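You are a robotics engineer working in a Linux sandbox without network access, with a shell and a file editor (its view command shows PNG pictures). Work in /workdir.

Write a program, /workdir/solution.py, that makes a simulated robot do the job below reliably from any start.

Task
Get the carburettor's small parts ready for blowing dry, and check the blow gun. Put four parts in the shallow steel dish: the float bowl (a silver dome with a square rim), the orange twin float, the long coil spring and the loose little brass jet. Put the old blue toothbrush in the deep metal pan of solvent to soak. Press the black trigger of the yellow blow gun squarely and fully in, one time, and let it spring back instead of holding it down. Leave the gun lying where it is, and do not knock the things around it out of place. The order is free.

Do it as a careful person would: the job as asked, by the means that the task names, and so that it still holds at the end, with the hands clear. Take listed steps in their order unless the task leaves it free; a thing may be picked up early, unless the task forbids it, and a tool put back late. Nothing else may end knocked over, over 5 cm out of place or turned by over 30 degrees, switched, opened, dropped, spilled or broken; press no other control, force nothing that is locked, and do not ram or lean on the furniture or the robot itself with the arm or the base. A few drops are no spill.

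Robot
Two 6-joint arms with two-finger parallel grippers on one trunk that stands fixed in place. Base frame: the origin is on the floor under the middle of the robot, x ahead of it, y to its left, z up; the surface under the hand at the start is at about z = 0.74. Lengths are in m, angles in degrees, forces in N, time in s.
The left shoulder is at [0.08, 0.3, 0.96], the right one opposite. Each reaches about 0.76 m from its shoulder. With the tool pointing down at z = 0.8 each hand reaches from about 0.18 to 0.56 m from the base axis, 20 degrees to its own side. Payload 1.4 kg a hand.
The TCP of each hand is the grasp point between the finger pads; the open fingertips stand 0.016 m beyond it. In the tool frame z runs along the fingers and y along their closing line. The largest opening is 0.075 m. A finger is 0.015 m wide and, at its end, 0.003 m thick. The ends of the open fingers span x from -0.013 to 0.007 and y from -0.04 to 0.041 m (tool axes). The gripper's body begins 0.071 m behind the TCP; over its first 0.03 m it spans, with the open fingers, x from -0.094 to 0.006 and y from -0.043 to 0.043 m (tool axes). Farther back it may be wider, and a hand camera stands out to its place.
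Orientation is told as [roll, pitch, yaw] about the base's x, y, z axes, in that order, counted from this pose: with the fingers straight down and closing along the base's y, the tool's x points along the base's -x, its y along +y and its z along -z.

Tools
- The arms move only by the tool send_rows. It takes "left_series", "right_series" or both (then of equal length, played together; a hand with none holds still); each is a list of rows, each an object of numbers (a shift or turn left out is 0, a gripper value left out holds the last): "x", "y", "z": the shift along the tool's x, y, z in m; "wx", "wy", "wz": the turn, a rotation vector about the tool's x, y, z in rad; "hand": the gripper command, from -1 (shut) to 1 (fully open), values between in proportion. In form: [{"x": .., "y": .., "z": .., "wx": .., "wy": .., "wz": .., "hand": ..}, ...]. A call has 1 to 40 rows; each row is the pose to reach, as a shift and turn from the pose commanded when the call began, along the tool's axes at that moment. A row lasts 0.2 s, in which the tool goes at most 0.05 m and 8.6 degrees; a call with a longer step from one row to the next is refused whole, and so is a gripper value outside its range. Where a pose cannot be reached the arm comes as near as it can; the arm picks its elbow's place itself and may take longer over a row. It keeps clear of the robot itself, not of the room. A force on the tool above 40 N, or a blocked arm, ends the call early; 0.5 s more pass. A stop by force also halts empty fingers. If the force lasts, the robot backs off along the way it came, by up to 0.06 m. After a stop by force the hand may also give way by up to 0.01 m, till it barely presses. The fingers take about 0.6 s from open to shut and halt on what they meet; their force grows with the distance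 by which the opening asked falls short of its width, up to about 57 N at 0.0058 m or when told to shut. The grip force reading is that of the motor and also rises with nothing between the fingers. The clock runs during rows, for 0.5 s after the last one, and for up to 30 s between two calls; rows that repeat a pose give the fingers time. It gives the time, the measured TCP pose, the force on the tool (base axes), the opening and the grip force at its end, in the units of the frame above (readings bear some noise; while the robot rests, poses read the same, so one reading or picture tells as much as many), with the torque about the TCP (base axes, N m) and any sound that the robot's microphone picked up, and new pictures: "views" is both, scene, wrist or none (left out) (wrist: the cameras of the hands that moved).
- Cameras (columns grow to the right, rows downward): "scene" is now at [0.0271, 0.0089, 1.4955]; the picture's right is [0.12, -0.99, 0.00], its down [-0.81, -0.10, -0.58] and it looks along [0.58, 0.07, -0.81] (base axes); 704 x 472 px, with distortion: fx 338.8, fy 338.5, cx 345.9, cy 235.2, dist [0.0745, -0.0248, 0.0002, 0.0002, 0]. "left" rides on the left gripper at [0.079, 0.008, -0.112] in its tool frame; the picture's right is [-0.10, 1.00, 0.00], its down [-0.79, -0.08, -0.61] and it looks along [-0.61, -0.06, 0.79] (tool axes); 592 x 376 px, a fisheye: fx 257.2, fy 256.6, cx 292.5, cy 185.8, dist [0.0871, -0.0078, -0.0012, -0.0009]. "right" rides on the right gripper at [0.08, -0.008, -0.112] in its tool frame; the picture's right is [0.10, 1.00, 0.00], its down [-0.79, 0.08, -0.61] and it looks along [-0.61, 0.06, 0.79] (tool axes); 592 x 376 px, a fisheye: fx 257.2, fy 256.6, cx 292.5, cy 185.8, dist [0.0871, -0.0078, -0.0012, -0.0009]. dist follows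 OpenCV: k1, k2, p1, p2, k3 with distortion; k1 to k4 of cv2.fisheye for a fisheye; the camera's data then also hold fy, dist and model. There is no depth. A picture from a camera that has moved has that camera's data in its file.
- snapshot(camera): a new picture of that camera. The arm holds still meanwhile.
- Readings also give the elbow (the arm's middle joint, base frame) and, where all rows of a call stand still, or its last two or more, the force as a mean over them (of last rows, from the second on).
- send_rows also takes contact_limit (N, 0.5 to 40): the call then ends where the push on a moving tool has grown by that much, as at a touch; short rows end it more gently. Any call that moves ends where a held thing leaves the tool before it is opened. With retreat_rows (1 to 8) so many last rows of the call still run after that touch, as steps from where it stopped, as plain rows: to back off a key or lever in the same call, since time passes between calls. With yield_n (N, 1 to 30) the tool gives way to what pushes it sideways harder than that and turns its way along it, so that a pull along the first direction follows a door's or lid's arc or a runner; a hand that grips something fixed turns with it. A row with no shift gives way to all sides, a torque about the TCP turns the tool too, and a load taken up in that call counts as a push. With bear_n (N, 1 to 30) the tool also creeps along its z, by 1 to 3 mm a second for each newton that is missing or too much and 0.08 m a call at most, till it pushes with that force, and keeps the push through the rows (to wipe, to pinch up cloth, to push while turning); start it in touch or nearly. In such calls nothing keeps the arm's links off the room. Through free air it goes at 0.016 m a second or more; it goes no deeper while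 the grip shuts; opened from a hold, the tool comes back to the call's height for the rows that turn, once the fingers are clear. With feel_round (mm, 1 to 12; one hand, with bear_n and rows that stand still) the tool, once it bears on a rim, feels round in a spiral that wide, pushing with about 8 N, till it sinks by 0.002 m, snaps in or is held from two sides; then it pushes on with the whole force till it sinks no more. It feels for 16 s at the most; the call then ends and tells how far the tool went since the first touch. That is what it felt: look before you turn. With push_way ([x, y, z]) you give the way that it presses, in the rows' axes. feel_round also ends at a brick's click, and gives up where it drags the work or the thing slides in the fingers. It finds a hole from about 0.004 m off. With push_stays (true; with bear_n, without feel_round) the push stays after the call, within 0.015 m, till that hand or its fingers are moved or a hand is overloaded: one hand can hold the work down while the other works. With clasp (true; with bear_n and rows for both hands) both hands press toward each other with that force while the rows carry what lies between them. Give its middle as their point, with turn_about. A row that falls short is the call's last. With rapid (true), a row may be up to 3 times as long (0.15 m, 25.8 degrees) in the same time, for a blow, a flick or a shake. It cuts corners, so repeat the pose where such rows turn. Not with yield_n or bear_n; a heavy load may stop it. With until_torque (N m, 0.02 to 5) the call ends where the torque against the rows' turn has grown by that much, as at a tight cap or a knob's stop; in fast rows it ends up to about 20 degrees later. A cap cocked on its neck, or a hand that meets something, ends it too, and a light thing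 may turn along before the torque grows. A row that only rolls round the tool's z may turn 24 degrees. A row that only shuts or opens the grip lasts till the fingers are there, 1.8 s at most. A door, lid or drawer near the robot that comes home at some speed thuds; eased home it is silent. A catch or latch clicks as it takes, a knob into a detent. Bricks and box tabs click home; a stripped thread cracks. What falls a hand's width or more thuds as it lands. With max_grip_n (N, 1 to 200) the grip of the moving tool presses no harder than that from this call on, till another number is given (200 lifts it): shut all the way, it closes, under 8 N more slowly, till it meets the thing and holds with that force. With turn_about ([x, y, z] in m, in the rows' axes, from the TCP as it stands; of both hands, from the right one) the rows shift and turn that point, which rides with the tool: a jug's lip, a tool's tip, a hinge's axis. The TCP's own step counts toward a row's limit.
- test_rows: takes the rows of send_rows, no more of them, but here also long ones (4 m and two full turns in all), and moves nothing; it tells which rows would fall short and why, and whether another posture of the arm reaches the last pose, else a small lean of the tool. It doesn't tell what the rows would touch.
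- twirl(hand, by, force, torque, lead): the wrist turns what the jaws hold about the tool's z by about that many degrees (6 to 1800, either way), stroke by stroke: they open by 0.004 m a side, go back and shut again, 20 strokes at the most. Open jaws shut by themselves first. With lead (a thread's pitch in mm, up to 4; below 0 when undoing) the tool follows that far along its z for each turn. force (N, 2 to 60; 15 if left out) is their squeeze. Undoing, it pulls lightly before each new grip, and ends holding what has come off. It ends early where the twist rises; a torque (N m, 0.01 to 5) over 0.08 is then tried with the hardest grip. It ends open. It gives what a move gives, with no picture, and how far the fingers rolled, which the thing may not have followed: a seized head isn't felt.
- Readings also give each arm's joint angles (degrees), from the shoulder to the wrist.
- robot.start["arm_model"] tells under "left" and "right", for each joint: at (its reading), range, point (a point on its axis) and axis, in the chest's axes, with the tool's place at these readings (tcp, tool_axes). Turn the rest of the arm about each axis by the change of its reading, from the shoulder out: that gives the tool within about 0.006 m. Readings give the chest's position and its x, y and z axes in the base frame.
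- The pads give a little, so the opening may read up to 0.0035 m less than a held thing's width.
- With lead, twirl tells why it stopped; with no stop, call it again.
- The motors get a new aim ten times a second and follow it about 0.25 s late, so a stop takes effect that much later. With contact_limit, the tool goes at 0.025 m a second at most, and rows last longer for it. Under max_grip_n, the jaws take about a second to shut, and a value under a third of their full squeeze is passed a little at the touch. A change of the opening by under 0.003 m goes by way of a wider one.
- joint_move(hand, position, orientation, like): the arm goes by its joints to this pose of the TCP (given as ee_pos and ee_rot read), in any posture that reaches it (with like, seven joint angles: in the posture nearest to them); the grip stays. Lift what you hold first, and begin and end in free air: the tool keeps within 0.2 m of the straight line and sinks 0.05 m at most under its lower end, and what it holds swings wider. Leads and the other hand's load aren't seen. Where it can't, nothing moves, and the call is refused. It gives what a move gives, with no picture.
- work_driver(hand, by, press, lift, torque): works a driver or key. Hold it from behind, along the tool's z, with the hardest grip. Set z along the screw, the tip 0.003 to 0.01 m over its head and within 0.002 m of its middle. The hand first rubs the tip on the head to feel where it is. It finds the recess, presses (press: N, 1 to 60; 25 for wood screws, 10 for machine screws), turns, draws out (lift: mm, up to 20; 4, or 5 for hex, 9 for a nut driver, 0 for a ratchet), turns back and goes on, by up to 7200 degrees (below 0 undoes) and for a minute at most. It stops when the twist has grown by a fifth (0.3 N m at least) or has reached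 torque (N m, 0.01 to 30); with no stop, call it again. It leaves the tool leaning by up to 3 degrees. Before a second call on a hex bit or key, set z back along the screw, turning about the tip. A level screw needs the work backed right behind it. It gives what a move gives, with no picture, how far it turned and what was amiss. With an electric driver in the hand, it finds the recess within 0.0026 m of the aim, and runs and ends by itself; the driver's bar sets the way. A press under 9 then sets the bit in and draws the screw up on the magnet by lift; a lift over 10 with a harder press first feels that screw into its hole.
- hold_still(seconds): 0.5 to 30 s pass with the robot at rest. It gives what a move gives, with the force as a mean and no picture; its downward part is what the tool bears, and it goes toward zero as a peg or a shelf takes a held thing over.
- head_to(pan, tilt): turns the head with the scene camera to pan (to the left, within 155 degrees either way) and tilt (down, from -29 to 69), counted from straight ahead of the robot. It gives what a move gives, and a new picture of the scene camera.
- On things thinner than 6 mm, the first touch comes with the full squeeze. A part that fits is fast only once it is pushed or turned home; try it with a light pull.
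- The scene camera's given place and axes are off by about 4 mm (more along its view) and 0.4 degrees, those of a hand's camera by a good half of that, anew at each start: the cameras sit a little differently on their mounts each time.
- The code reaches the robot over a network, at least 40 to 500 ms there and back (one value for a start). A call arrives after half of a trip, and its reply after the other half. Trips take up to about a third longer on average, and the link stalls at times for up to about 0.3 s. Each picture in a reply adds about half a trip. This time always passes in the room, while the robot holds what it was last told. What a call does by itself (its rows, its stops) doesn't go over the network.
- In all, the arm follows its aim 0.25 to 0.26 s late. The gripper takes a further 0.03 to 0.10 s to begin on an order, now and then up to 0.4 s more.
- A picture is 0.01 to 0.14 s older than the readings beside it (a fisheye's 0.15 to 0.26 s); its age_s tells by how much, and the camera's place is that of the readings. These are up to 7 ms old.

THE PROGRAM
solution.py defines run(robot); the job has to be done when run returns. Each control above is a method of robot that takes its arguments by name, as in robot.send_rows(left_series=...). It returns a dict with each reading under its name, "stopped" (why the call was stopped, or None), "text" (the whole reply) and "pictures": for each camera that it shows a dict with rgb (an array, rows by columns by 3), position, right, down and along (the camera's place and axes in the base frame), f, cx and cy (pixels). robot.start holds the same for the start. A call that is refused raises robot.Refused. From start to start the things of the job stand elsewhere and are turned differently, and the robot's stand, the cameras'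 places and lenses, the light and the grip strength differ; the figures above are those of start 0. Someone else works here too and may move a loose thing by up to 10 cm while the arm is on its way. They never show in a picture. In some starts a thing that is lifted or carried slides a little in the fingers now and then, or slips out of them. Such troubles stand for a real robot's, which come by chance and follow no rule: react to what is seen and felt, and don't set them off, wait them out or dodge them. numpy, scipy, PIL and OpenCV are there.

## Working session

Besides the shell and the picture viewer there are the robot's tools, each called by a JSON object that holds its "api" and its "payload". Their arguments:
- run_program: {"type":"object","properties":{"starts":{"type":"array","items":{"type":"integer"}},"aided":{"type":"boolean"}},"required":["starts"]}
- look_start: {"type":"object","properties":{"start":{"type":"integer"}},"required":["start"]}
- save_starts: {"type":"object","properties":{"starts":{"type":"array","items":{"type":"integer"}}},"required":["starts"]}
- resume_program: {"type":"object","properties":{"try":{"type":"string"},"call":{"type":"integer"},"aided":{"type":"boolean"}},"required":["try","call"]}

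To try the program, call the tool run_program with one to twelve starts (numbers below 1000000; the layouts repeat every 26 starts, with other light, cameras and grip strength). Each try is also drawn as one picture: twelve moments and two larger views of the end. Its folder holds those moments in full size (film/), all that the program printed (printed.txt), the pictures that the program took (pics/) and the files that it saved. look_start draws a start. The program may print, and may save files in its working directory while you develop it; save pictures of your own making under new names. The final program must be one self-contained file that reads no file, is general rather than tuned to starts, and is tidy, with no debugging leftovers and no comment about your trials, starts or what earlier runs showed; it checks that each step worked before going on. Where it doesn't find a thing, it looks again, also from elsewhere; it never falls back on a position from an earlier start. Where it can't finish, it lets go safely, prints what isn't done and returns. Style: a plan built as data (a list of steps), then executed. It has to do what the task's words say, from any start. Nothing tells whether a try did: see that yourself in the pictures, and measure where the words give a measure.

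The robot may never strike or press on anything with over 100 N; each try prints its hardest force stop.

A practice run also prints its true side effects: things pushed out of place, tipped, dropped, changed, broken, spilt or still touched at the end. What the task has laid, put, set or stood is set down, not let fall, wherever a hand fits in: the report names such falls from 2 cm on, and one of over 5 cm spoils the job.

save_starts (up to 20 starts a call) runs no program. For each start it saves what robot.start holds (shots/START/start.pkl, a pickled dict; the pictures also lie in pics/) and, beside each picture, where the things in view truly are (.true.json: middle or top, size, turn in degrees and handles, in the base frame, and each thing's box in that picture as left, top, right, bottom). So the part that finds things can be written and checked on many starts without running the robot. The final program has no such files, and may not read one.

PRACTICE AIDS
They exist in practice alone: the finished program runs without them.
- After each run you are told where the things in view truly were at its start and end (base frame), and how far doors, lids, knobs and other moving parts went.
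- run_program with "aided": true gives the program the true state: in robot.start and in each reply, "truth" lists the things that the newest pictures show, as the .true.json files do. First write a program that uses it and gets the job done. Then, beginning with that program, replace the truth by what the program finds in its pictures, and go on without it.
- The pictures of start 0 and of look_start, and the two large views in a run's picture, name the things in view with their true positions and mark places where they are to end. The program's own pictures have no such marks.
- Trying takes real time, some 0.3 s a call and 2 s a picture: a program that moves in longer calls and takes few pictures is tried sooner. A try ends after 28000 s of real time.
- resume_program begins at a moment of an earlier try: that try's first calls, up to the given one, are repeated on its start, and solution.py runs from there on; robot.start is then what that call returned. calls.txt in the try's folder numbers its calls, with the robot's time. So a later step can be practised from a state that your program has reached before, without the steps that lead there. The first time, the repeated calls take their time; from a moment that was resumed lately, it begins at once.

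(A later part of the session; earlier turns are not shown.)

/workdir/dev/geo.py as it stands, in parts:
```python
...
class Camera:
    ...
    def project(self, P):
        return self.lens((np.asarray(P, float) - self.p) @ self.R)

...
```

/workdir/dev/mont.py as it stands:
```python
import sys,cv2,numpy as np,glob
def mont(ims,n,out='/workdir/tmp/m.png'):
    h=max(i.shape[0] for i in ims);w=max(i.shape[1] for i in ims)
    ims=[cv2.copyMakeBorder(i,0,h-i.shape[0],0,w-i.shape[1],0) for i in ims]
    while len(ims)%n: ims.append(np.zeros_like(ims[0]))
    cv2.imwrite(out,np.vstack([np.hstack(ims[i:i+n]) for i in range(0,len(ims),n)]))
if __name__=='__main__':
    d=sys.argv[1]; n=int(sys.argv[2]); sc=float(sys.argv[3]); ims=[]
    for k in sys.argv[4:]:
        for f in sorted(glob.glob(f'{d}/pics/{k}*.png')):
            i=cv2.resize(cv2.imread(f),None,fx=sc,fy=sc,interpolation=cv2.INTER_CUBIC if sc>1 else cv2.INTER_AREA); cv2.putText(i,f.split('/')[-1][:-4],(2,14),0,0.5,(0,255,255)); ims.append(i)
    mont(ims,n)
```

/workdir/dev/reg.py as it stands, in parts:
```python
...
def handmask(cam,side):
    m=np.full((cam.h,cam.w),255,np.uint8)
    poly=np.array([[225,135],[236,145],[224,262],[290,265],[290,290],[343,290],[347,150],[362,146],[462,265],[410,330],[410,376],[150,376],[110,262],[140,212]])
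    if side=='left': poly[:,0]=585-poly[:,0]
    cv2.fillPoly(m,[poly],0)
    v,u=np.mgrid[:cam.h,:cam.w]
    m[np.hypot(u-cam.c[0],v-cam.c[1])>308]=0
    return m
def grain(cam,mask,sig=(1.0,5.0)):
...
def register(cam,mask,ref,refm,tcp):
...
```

{"api": "run_program", "payload": {"starts": [11], "aided": true}}

```text
start 11: the program ran to its end; ended at 91 s after 64 calls; force stops 0; side effects: none; picture: runs/004_start11/film.png
truly, at the start (base frame, m): float bowl middle [0.32, -0.23, 0.76], turned -90.0 degrees; steel parts dish middle [0.35, -0.08, 0.761], turned -90.0 degrees; twin float middle [0.48, -0.197, 0.749], turned -90.0 degrees; slide spring middle [0.24, -0.16, 0.748], turned 0.0 degrees; main jet middle [0.246, 0.03, 0.743], turned -90.0 degrees; old toothbrush middle [0.5, 0.2, 0.748], turned 0.0 degrees; wash pan middle [0.55, -0.02, 0.791], turned -90.0 degrees; blow gun trigger middle [0.314, 0.138, 0.75], turned to -0.0 degrees (shut 0.0, open 18.0); blow gun middle [0.3, 0.119, 0.75], turned -91.0 degrees; fallen leaf middle [0.22, -0.07, 0.742], turned 153.0 degrees; fallen leaf middle [0.155, -0.158, 0.742], turned -125.0 degrees; sweet wrapper middle [0.433, -0.241, 0.74], its own corners [[0.411, -0.244, 0.74], [0.449, -0.255, 0.74], [0.454, -0.238, 0.74], [0.416, -0.226, 0.74]], 100% lying open; vice jaw middle [0.11, 0.53, 0.81], slid to 0.0 (shut 0.0, open 0.08); vice screw bar middle [0.035, 0.53, 0.786], turned to 0.0 degrees (shut 0.0, open 200.0)
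truly, at the end (base frame, m): float bowl middle [0.32, -0.23, 0.76], turned -90.0 degrees; steel parts dish middle [0.35, -0.08, 0.761], turned -90.0 degrees; twin float middle [0.48, -0.197, 0.749], turned -90.0 degrees; slide spring middle [0.24, -0.16, 0.748], turned 0.0 degrees; main jet middle [0.246, 0.03, 0.743], turned -90.0 degrees; old toothbrush middle [0.5, 0.2, 0.748], turned 0.0 degrees; wash pan middle [0.55, -0.02, 0.791], turned -90.0 degrees; blow gun trigger middle [0.315, 0.144, 0.75], turned to -0.0 degrees (shut 0.0, open 18.0); blow gun middle [0.301, 0.124, 0.75], turned -92.0 degrees; fallen leaf middle [0.22, -0.07, 0.742], turned 153.0 degrees; fallen leaf middle [0.155, -0.158, 0.742], turned -125.0 degrees; sweet wrapper middle [0.433, -0.241, 0.74], its own corners [[0.411, -0.244, 0.74], [0.449, -0.255, 0.74], [0.454, -0.238, 0.74], [0.416, -0.226, 0.74]], 100% lying open; vice jaw middle [0.11, 0.53, 0.81], slid to 0.0 (shut 0.0, open 0.08)
truly, parts that move: blow gun trigger turns from 0 (shut) to 18 (open) degrees: -0 at the start, -0 to 18 on the way, -0 at the end; vice jaw slides from 0 (shut) to 80 (open) mm: 0 at the start, 0 to 0 on the way, 0 at the end; vice screw bar turns from 0 (shut) to 200 (open) degrees: 0 at the start, 0 to 0 on the way, 0 at the end
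] w 0.075 0.1 None
    dq [ 0.11 -0.23 -0.35  0.35 -0.15  0.36] []
    look [-0.6 -9.3 -1.3] [-3.1 -3.7  3. ] 144 190 [ 0.0799  0.0082 -0.1113]
true err [-0.1 -4.3 35.7]
49  left 72.8 [0.3128, 0.1719, 0.7891] err [ 0.9 -2.6  3.2] [-0.6 -0.2  0.1] F [-0.5, -1.1, 1.6] w 0.075 0.1 None
    dq [ 0.15 -0.57 -0.23  0.26 -0.37  0.26] []
    look [-0.7 -9.5 -1.6] [-3.2 -3.7  2.9] 121 170 [ 0.0798  0.008  -0.1113]
true err [-0.5 -0.6 25.5]
51  left 76.0 [0.3134, 0.1731, 0.7637] err [ 1.  -2.   3.4] [-0.5 -0.3  0. ] F [-0.7, -0.2, 2.3] w 0.075 0.1 None
    dq [ 0.1  -0.55 -0.21  0.31 -0.33  0.1 ] []
    look [-0.7 -9.4 -1.5] [-3.1 -3.7  2.8] 87 122 [ 0.0796  0.0082 -0.1113]
true err [0.1 0.6 0.2]
53  left 78.3 [0.313, 0.1728, 0.7635] err [ 0.7 -1.7  3.4] [-0.3 -0.2 -0.3] F [0.0, 0.7, 0.8] w 0.075 0.1 None
    dq [ 0.19 -0.6  -0.08  0.33 -0.2  -0.11] []
    look [-0.6 -9.  -1.5] [-3.1 -3.7  2.8] 88 122 [ 0.0796  0.0081 -0.1112]
true err [-0.2  0.8  0. ]
55  left 81.2 [0.3132, 0.1729, 0.7622] err [ 0.9 -1.6  2.1] [-0.4 -0.2 -0.1] F [-3.7, 0.2, 2.2] w 0.06 0.0 None
    dq [ 0.09 -0.4  -0.08  0.03 -0.3  -0.11] []
56  left 82.3 [0.3136, 0.1727, 0.762] err [ 1.3 -1.8  1.9] [-0.3 -0.4 -0.1] F [1.4, -1.5, 1.0] w 0.055 0.0 None
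    dq [ 0.09 -0.4   0.02 -0.17 -0.1  -0.01] []
57  left 83.3 [0.3134, 0.1729, 0.762] err [ 1.1 -1.6  1.9] [-0.3 -0.3 -0.1] F [-0.5, -0.2, 1.2] w 0.052 5.6 None
    dq [ 0.09 -0.4   0.02 -0.07 -0.1  -0.01] []
58  left 84.5 [0.3134, 0.1734, 0.762] err [ 1.1 -1.1  1.9] [-0.2 -0.4 -0.1] F [-2.6, 0.1, 1.6] w 0.0485 8.4 None
    dq [ 0.09 -0.4  -0.08  0.03  0.   -0.01] []
59  left 85.9 [0.3134, 0.1737, 0.7621] err [ 1.1 -0.8  2. ] [-0.1 -0.3 -0.2] F [-1.1, 1.6, 0.9] w 0.0445 12.3 None
    dq [ 0.09 -0.4  -0.08  0.03  0.1  -0.11] ['heard: click']
60  left 87.0 [0.3137, 0.1741, 0.762] err [ 1.4 -0.4  1.9] [-0.1 -0.3 -0.1] F [-1.6, 0.7, 0.9] w 0.0444 27.6 None
    dq [-0.01 -0.3  -0.08  0.03  0.   -0.11] []
61  left 88.0 [0.3137, 0.1741, 0.762] err [ 1.4 -0.4  1.9] [-0.1 -0.3 -0.1] F [-2.0, 0.2, 1.5] w 0.0443 27.4 None
    dq [-0.01 -0.3  -0.08  0.03  0.   -0.11] []
62  left 89.2 [0.3136, 0.1737, 0.762] err [ 1.3 -0.8  1.9] [-0.3 -0.3 -0.1] F [-0.1, -1.4, 1.6] w 0.075 0.1 None
    dq [-0.01 -0.4   0.02  0.03 -0.1  -0.11] []
63  left 90.8 [0.3098, 0.1758, 0.8067] err [-2.5  1.3 -3.4] [ 0.1  0.6 -0.2] F [-0.2, 0.7, -1.6] w 0.075 0.0 None
    dq [-0.01  0.51  0.36 -0.22 -0.1  -0.21] []
    look [-0.2 -9.3 -2.1] [-3.  -3.9  3. ] 152 209 [ 0.0795  0.008  -0.1113]
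```

```bash
cd /workdir; head -70 runs/004_start11/printed.txt | sed 's/ \[ 0.07.*//; s/ w 0.0.*//' | tr -s ' ' | tr '\n' '|' | sed 's/| dq/ dq/g; s/| look/ look/g' | tr '|' '\n'; python3 dev/mont.py runs/004_start11 3 0.8 $(ls runs/004_start11/pics/*left.png | tail -9 | head -8 | sed -n '1p;3p;4p;5p;7p;8p' | xargs -n1 basename | cut -c1-3)
```

```text
1 left 1.8 [0.2198, 0.4198, 0.9998] err [-0.2 -0.2 -0.2] [-0. 0.2 0.2] F [5.1, 2.9, 3.5]
2 sync left 2.7 [0.2196, 0.42, 0.9997] err [-0.4 0. -0.3] [-0.1 0.3 0.1] F [2.4, -0.1, 1.5]
3 right 5.2 [0.218, -0.4183, 0.9995] err [-2. 1.7 -0.5] [ 0. 0.4 -0.1] F [-0.5, 2.6, -1.1]
5 left 10.3 [0.4954, 0.1999, 0.9029] err [-2.1 -0.1 2.9] [-0.4 0.1 0.4] F [-6.9, 2.2, -1.1] dq [-0.08 -0.7 0.59 0.07 -0.35 0.41] [] look [ 0.3 -4.9 2.4] [-2.8 -4.2 2.7] 242 284 [ 0.0801 0.0083 -0.1111]
7 hold left 16.0 [0.4956, 0.1997, 0.903] err [-1.9 -0.3 3. ] [-0.4 -0. 0.4] F [-5.0, 1.2, -0.4] look [ 0.5 -5. 2.2] [-2.8 -4.2 2.7] 243 289 [ 0.08 0.0084 -0.1111]
9 left 20.3 [0.6211, 0.2478, 0.8369] err [ 1.1 -2.2 6.9] [-0.1 -0.5 0.2] F [0.7, -0.1, 1.4] dq [ 0.27 -0.62 -0.24 0.4 0.24 0.33] [] look [-3.5 -5. 12.4] [-3.2 -4.4 0.7] 165 192 [ 0.0802 0.0083 -0.1112]
11 left 22.9 [0.6217, 0.2479, 0.8072] err [ 1.7 -2.1 7.2] [-0.1 -0.4 0.2] F [1.3, -1.0, 2.1] dq [ 0.27 -0.67 -0.44 0.65 0.24 0.33] [] look [-2.9 -4.8 12.4] [-3.2 -4.4 0.7] 124 161 [ 0.0802 0.0083 -0.1114]
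13 left 25.4 [0.6291, 0.249, 0.8032] err [-0.9 -1. 3.2] [-0.1 -0.2 0.4] F [-4.0, 0.1, 0.8] dq [ 0.2 -0.66 0.59 -0.19 0.33 0.42] [] look [-3.4 -4.8 12.3] [-3.2 -4.4 0.7] 118 154 [ 0.0804 0.0085 -0.1116]
15 left 27.9 [0.6164, 0.259, 0.7905] err [-3.6 -1. -9.5] [0.1 1.2 0.5] F [4.8, -1.3, -2.5] dq [ 0.17 1.01 -0.2 0.48 0.39 0.48] [] look [-2.5 -4.6 11.7] [-3.1 -4.3 0.8] 95 142
17 left 30.1 [0.6168, 0.2531, 0.8005] err [-3.2 3.1 -9.5] [0. 1. 0.] F [0.0, 0.5, -1.9] dq [-0.33 0.83 0.37 -0.26 -0.26 -0.17] [] look [-3. -2.1 11.8] [-3.1 -4.3 1. ] 115 159 [ 0.0801 0.008 -0.1113]
19 left 33.5 [0.4501, 0.2986, 0.807] err [ 0.1 -1.4 -3. ] [0.2 0.3 0.1] F [4.4, -0.5, -1.6] dq [ 0.3 0.61 -0.15 -0.06 0.3 0.3 ] [] look [ 2.6 -3.6 5.4] [-2.1 -4.7 2.2] 187 229
21 left 36.3 [0.4528, 0.2996, 0.7851] err [ 2.8 -0.4 5.1] [ 0.2 -0.7 0.3] F [0.2, 0.3, 1.9] dq [ 0.1 -0.69 -0.18 0.17 0.3 0.3 ] [] look [ 3. -3.5 5.8] [-2.1 -4.8 2.3] 160 190
23 left 38.9 [0.4522, 0.3047, 0.7848] err [ 2.2 -0.3 4.8] [ 0.2 -0.7 0.3] F [0.6, -0.6, 1.7] dq [ 0.14 -0.7 -0.07 0.07 0.19 0.31] [] look [ 3.2 -3.3 5.7] [-2.1 -4.8 2.2] 159 186
25 left 41.4 [0.4521, 0.302, 0.7843] err [2.1 2. 4.3] [ 0.1 -0.6 0. ] F [0.1, 1.0, 2.0] dq [-0.3 -0.59 -0.08 0.17 0.1 -0.2 ] [] look [ 2.8 -1.5 5.8] [-2.1 -4.8 2.5] 156 186
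27 left 43.7 [0.4445, 0.3021, 0.7793] err [-0.5 2.1 -0.7] [0.1 0.3 0. ] F [1.6, 0.3, 0.1] dq [-0.3 0.17 -0.18 0.21 0.1 -0.2 ] [] look [ 3.1 -1.4 5.7] [-2.1 -4.7 2.5] 155 178
29 left 46.3 [0.4475, 0.3021, 0.7808] err [-2.5 2.1 0.8] [ 0.1 -0.1 0. ] F [-2.9, -1.4, 0.5] dq [-0.2 -0.59 0.82 -0.23 0. -0.2 ] [] look [ 2.8 -1.7 5.7] [-2.1 -4.7 2.5] 151 182
31 left 48.8 [0.4494, 0.3001, 0.7672] err [-0.6 0.1 2.2] [-0.2 -0.4 0.3] F [-4.0, -0.1, 0.6] dq [-0.12 -0.63 0.54 -0.32 -0.14 0.26] [] look [ 3.2 -1.8 4.1] [-2.1 -4.8 2.7] 99 132
33 left 51.2 [0.4485, 0.2998, 0.7627] err [-1.5 -0.2 2.7] [-0.2 0. 0.3] F [-3.3, 1.0, 1.1] dq [-0.12 -0.6 0.34 0.35 -0.14 0.26] [] look [ 3.3 -1.9 3.9] [-2.1 -4.8 2.7] 96 124
35 left 53.5 [0.4502, 0.3, 0.7588] err [0.2 0. 3.8] [-0.2 -0.3 0.3] F [-0.5, 0.1, 1.3] dq [-0.12 -0.68 0.16 0.3 -0.14 0.26] [] look [ 3.2 -1.9 4.3] [-2.2 -4.8 2.6] 88 113
37 left 55.7 [0.4508, 0.2997, 0.7536] err [ 0.8 -0.3 3.6] [-0.2 -0.2 0.3] F [-1.4, 0.1, 1.7] dq [-0.02 -0.57 0. 0.35 -0.14 0.26] [] look [ 3.2 -1.6 3.9] [-2.1 -4.8 2.7] 79 105
39 left 58.0 [0.451, 0.2996, 0.7533] err [ 1. -0.4 8.3] [-0.2 -0.3 0.3] F [-1.1, 0.1, 4.2] dq [-0.02 -1.17 -0.14 1.09 -0.14 0.26] [] look [ 3.3 -1.5 4.1] [-2.1 -4.8 2.7] 77 103
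41 left 60.3 [0.451, 0.2996, 0.7532] err [ 1. -0.4 13.2] [-0.1 -0.3 0.3] F [-3.1, 0.1, 7.1] dq [-0.02 -1.89 -0.25 1.92 -0.04 0.26] [] look [ 3.3 -1.5 4. ] [-2.1 -4.8 2.7] 75 101
43 left 63.7 [0.4464, 0.3001, 0.7833] err [-3.6 0.1 -6.7] [-0.1 0.8 0.3] F [0.6, 0.5, -2.7] dq [-0.02 0.79 0.47 -0.38 -0.04 0.16] [] look [ 2.7 -2.2 3.7] [-2.1 -4.8 2.7] 122 162
45 left 67.4 [0.3108, 0.1668, 0.8055] err [ 0.9 1.5 -2.8] [ 0.3 0.1 -0. ] F [1.4, -0.8, 0.1] dq [-0.15 0.57 -0.08 -0.3 0.28 -0.23] [] look [-0.1 -8.7 -1.8] [-2.9 -3.8 3.1] 160 202
47 left 70.2 [0.3131, 0.1681, 0.799] err [ 1.3 -2.1 2.4] [-0.3 -0.2 0.2] F [-0.4, -1.2, 1.1] dq [ 0.11 -0.23 -0.35 0.35 -0.15 0.36] [] look [-0.6 -9.3 -1.3] [-3.1 -3.7 3. ] 144 190
true err [-0.1 -4.3 35.7]
49 left 72.8 [0.3128, 0.1719, 0.7891] err [ 0.9 -2.6 3.2] [-0.6 -0.2 0.1] F [-0.5, -1.1, 1.6]
```

View /workdir/tmp/m.png

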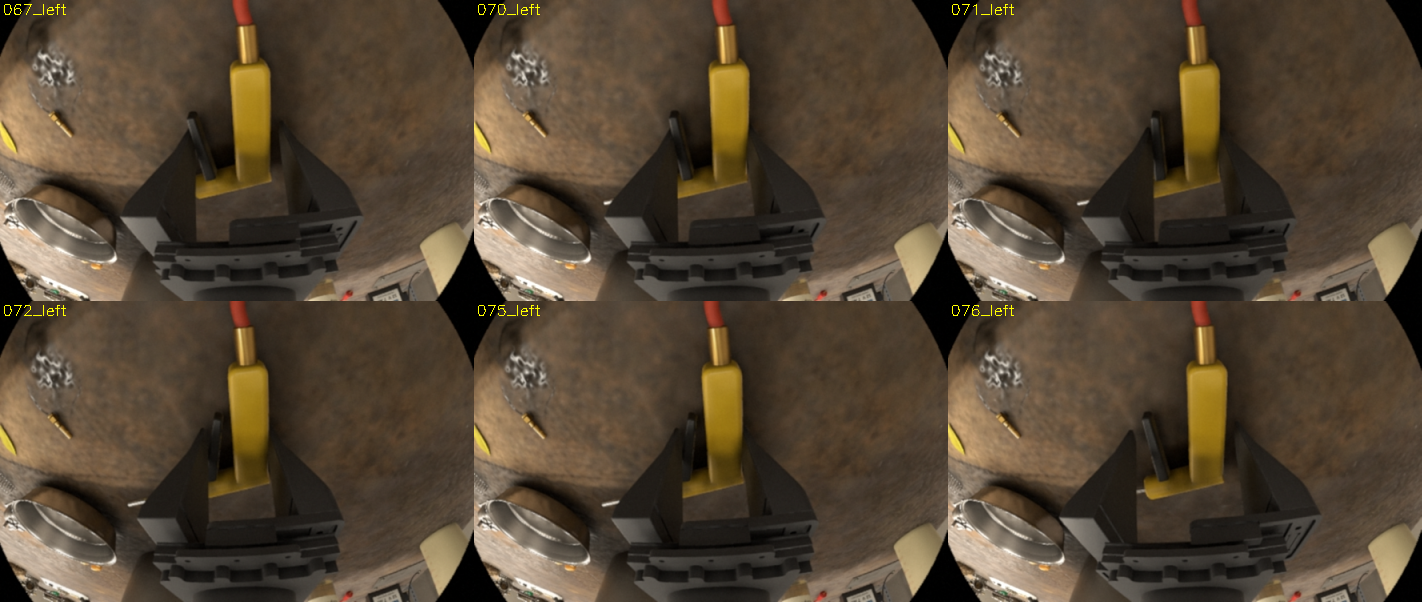

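```bash
cd /workdir; cat > dev/t6.py <<'E'
import pickle,sys,json
sys.path.insert(0,'dev')
from reg import *
from mont import mont
ims=[]
for s,h in ((2,'left'),(12,'left'),(12,'right'),(15,'right'),(21,'scene'),(22,'scene')):
    d=pickle.load(open(f'shots/{s}/start.pkl','rb'))
    sc=Camera(d['pictures']['scene'])
    ref,refm=grain(sc,np.full((sc.h,sc.w),255,np.uint8))
    c=Camera(d['pictures'][h])
    if h!='scene': register(c,handmask(c,h),ref,refm,np.array(d[h+'_ee_pos']))
    t=[t for t in json.load(open(f'shots/{s}/pics/000_scene.true.json'))['things'] if t['name']=='wash pan'][0]
    o=np.array(t['centre']);k=3.5 if h!='scene' else 6
    u=c.project(o); M=np.array([[k,0,300-k*u[0]],[0,k,300-k*u[1]]])
    im=cv2.warpAffine(c.rgb,M,(600,600),flags=cv2.INTER_CUBIC); im=(255*(im/255)**.7).astype(np.uint8)[...,::-1].copy()
    a=np.linspace(0,6.28,40)
    for r,z,col in ((0.098,0.841,(0,0,255)),(0.085,0.742,(0,255,0))):
        for p in c.project(np.c_[o[0]+r*np.cos(a),o[1]+r*np.sin(a),0*a+z]): cv2.circle(im,tuple(np.round(M@[*p,1]).astype(int)),1,col,-1)
    ims.append(im)
mont(ims,3)
for s in range(40):
    for c in ('scene','left','right'):
        for t in json.load(open(f'shots/{s}/pics/000_{c}.true.json'))['things']:
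            if t['name'] in('measuring jug','solvent bottle'): print(s,t)
E
python3 dev/t6.py
```

```text
3 {'name': 'solvent bottle', 'centre': [0.82, 0.25, 0.839], 'size': [0.068, 0.068, 0.198], 'yaw': -90.0, 'tilt': 0, 'foot_top_z': [0.74, 0.938], 'box': [152, 175, 197, 228]}
3 {'name': 'solvent bottle', 'centre': [0.82, 0.25, 0.839], 'size': [0.068, 0.068, 0.198], 'yaw': -90.0, 'tilt': 0, 'foot_top_z': [0.74, 0.938]}
3 {'name': 'solvent bottle', 'centre': [0.82, 0.25, 0.839], 'size': [0.068, 0.068, 0.198], 'yaw': -90.0, 'tilt': 0, 'foot_top_z': [0.74, 0.938], 'box': [472, 286, 544, 378]}
15 {'name': 'solvent bottle', 'centre': [0.82, 0.25, 0.839], 'size': [0.068, 0.068, 0.198], 'yaw': -90.0, 'tilt': 0, 'foot_top_z': [0.74, 0.938], 'box': [288, 159, 310, 203]}
15 {'name': 'solvent bottle', 'centre': [0.82, 0.25, 0.839], 'size': [0.068, 0.068, 0.198], 'yaw': -90.0, 'tilt': 0, 'foot_top_z': [0.74, 0.938]}
15 {'name': 'solvent bottle', 'centre': [0.82, 0.25, 0.839], 'size': [0.068, 0.068, 0.198], 'yaw': -90.0, 'tilt': 0, 'foot_top_z': [0.74, 0.938], 'box': [476, 291, 551, 378]}
17 {'name': 'solvent bottle', 'centre': [0.82, 0.2, 0.839], 'size': [0.068, 0.068, 0.198], 'yaw': -90.0, 'tilt': 0, 'foot_top_z': [0.74, 0.938], 'box': [166, 133, 210, 194]}
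17 {'name': 'solvent bottle', 'centre': [0.82, 0.2, 0.839], 'size': [0.068, 0.068, 0.198], 'yaw': -90.0, 'tilt': 0, 'foot_top_z': [0.74, 0.938], 'box': [235, 295, 269, 307]}
17 {'name': 'solvent bottle', 'centre': [0.82, 0.2, 0.839], 'size': [0.068, 0.068, 0.198], 'yaw': -90.0, 'tilt': 0, 'foot_top_z': [0.74, 0.938], 'box': [458, 308, 529, 390]}
29 {'name': 'solvent bottle', 'centre': [0.82, 0.25, 0.839], 'size': [0.068, 0.068, 0.198], 'yaw': -90.0, 'tilt': 0, 'foot_top_z': [0.74, 0.938], 'box': [344, 58, 366, 117]}
29 {'name': 'solvent bottle', 'centre': [0.82, 0.25, 0.839], 'size': [0.068, 0.068, 0.198], 'yaw': -90.0, 'tilt': 0, 'foot_top_z': [0.74, 0.938], 'box': [257, 300, 287, 306]}
29 {'name': 'solvent bottle', 'centre': [0.82, 0.25, 0.839], 'size': [0.068, 0.068, 0.198], 'yaw': -90.0, 'tilt': 0, 'foot_top_z': [0.74, 0.938], 'box': [406, 315, 422, 335]}
37 {'name': 'solvent bottle', 'centre': [0.77, 0.2, 0.839], 'size': [0.068, 0.068, 0.198], 'yaw': -90.0, 'tilt': 0, 'foot_top_z': [0.74, 0.938], 'box': [276, 108, 305, 166]}
37 {'name': 'measuring jug', 'centre': [0.74, 0.5, 0.812], 'size': [0.173, 0.12, 0.145], 'yaw': 10.0, 'tilt': 0, 'foot_top_z': [0.74, 0.885], 'handles': [[0.819, 0.514, 0.82]], 'box': [172, 108, 212, 165]}
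37 {'name': 'solvent bottle', 'centre': [0.77, 0.2, 0.839], 'size': [0.068, 0.068, 0.198], 'yaw': -90.0, 'tilt': 0, 'foot_top_z': [0.74, 0.938], 'box': [231, 265, 273, 314]}
37 {'name': 'measuring jug', 'centre': [0.74, 0.5, 0.812], 'size': [0.173, 0.12, 0.145], 'yaw': 10.0, 'tilt': 0, 'foot_top_z': [0.74, 0.885], 'handles': [[0.819, 0.514, 0.82]], 'box': [421, 301, 467, 340]}
37 {'name': 'solvent bottle', 'centre': [0.77, 0.2, 0.839], 'size': [0.068, 0.068, 0.198], 'yaw': -90.0, 'tilt': 0, 'foot_top_z': [0.74, 0.938]}
37 {'name': 'measuring jug', 'centre': [0.74, 0.5, 0.812], 'size': [0.173, 0.12, 0.145], 'yaw': 10.0, 'tilt': 0, 'foot_top_z': [0.74, 0.885], 'handles': [[0.819, 0.514, 0.82]], 'box': [443, 245, 505, 312]}
```

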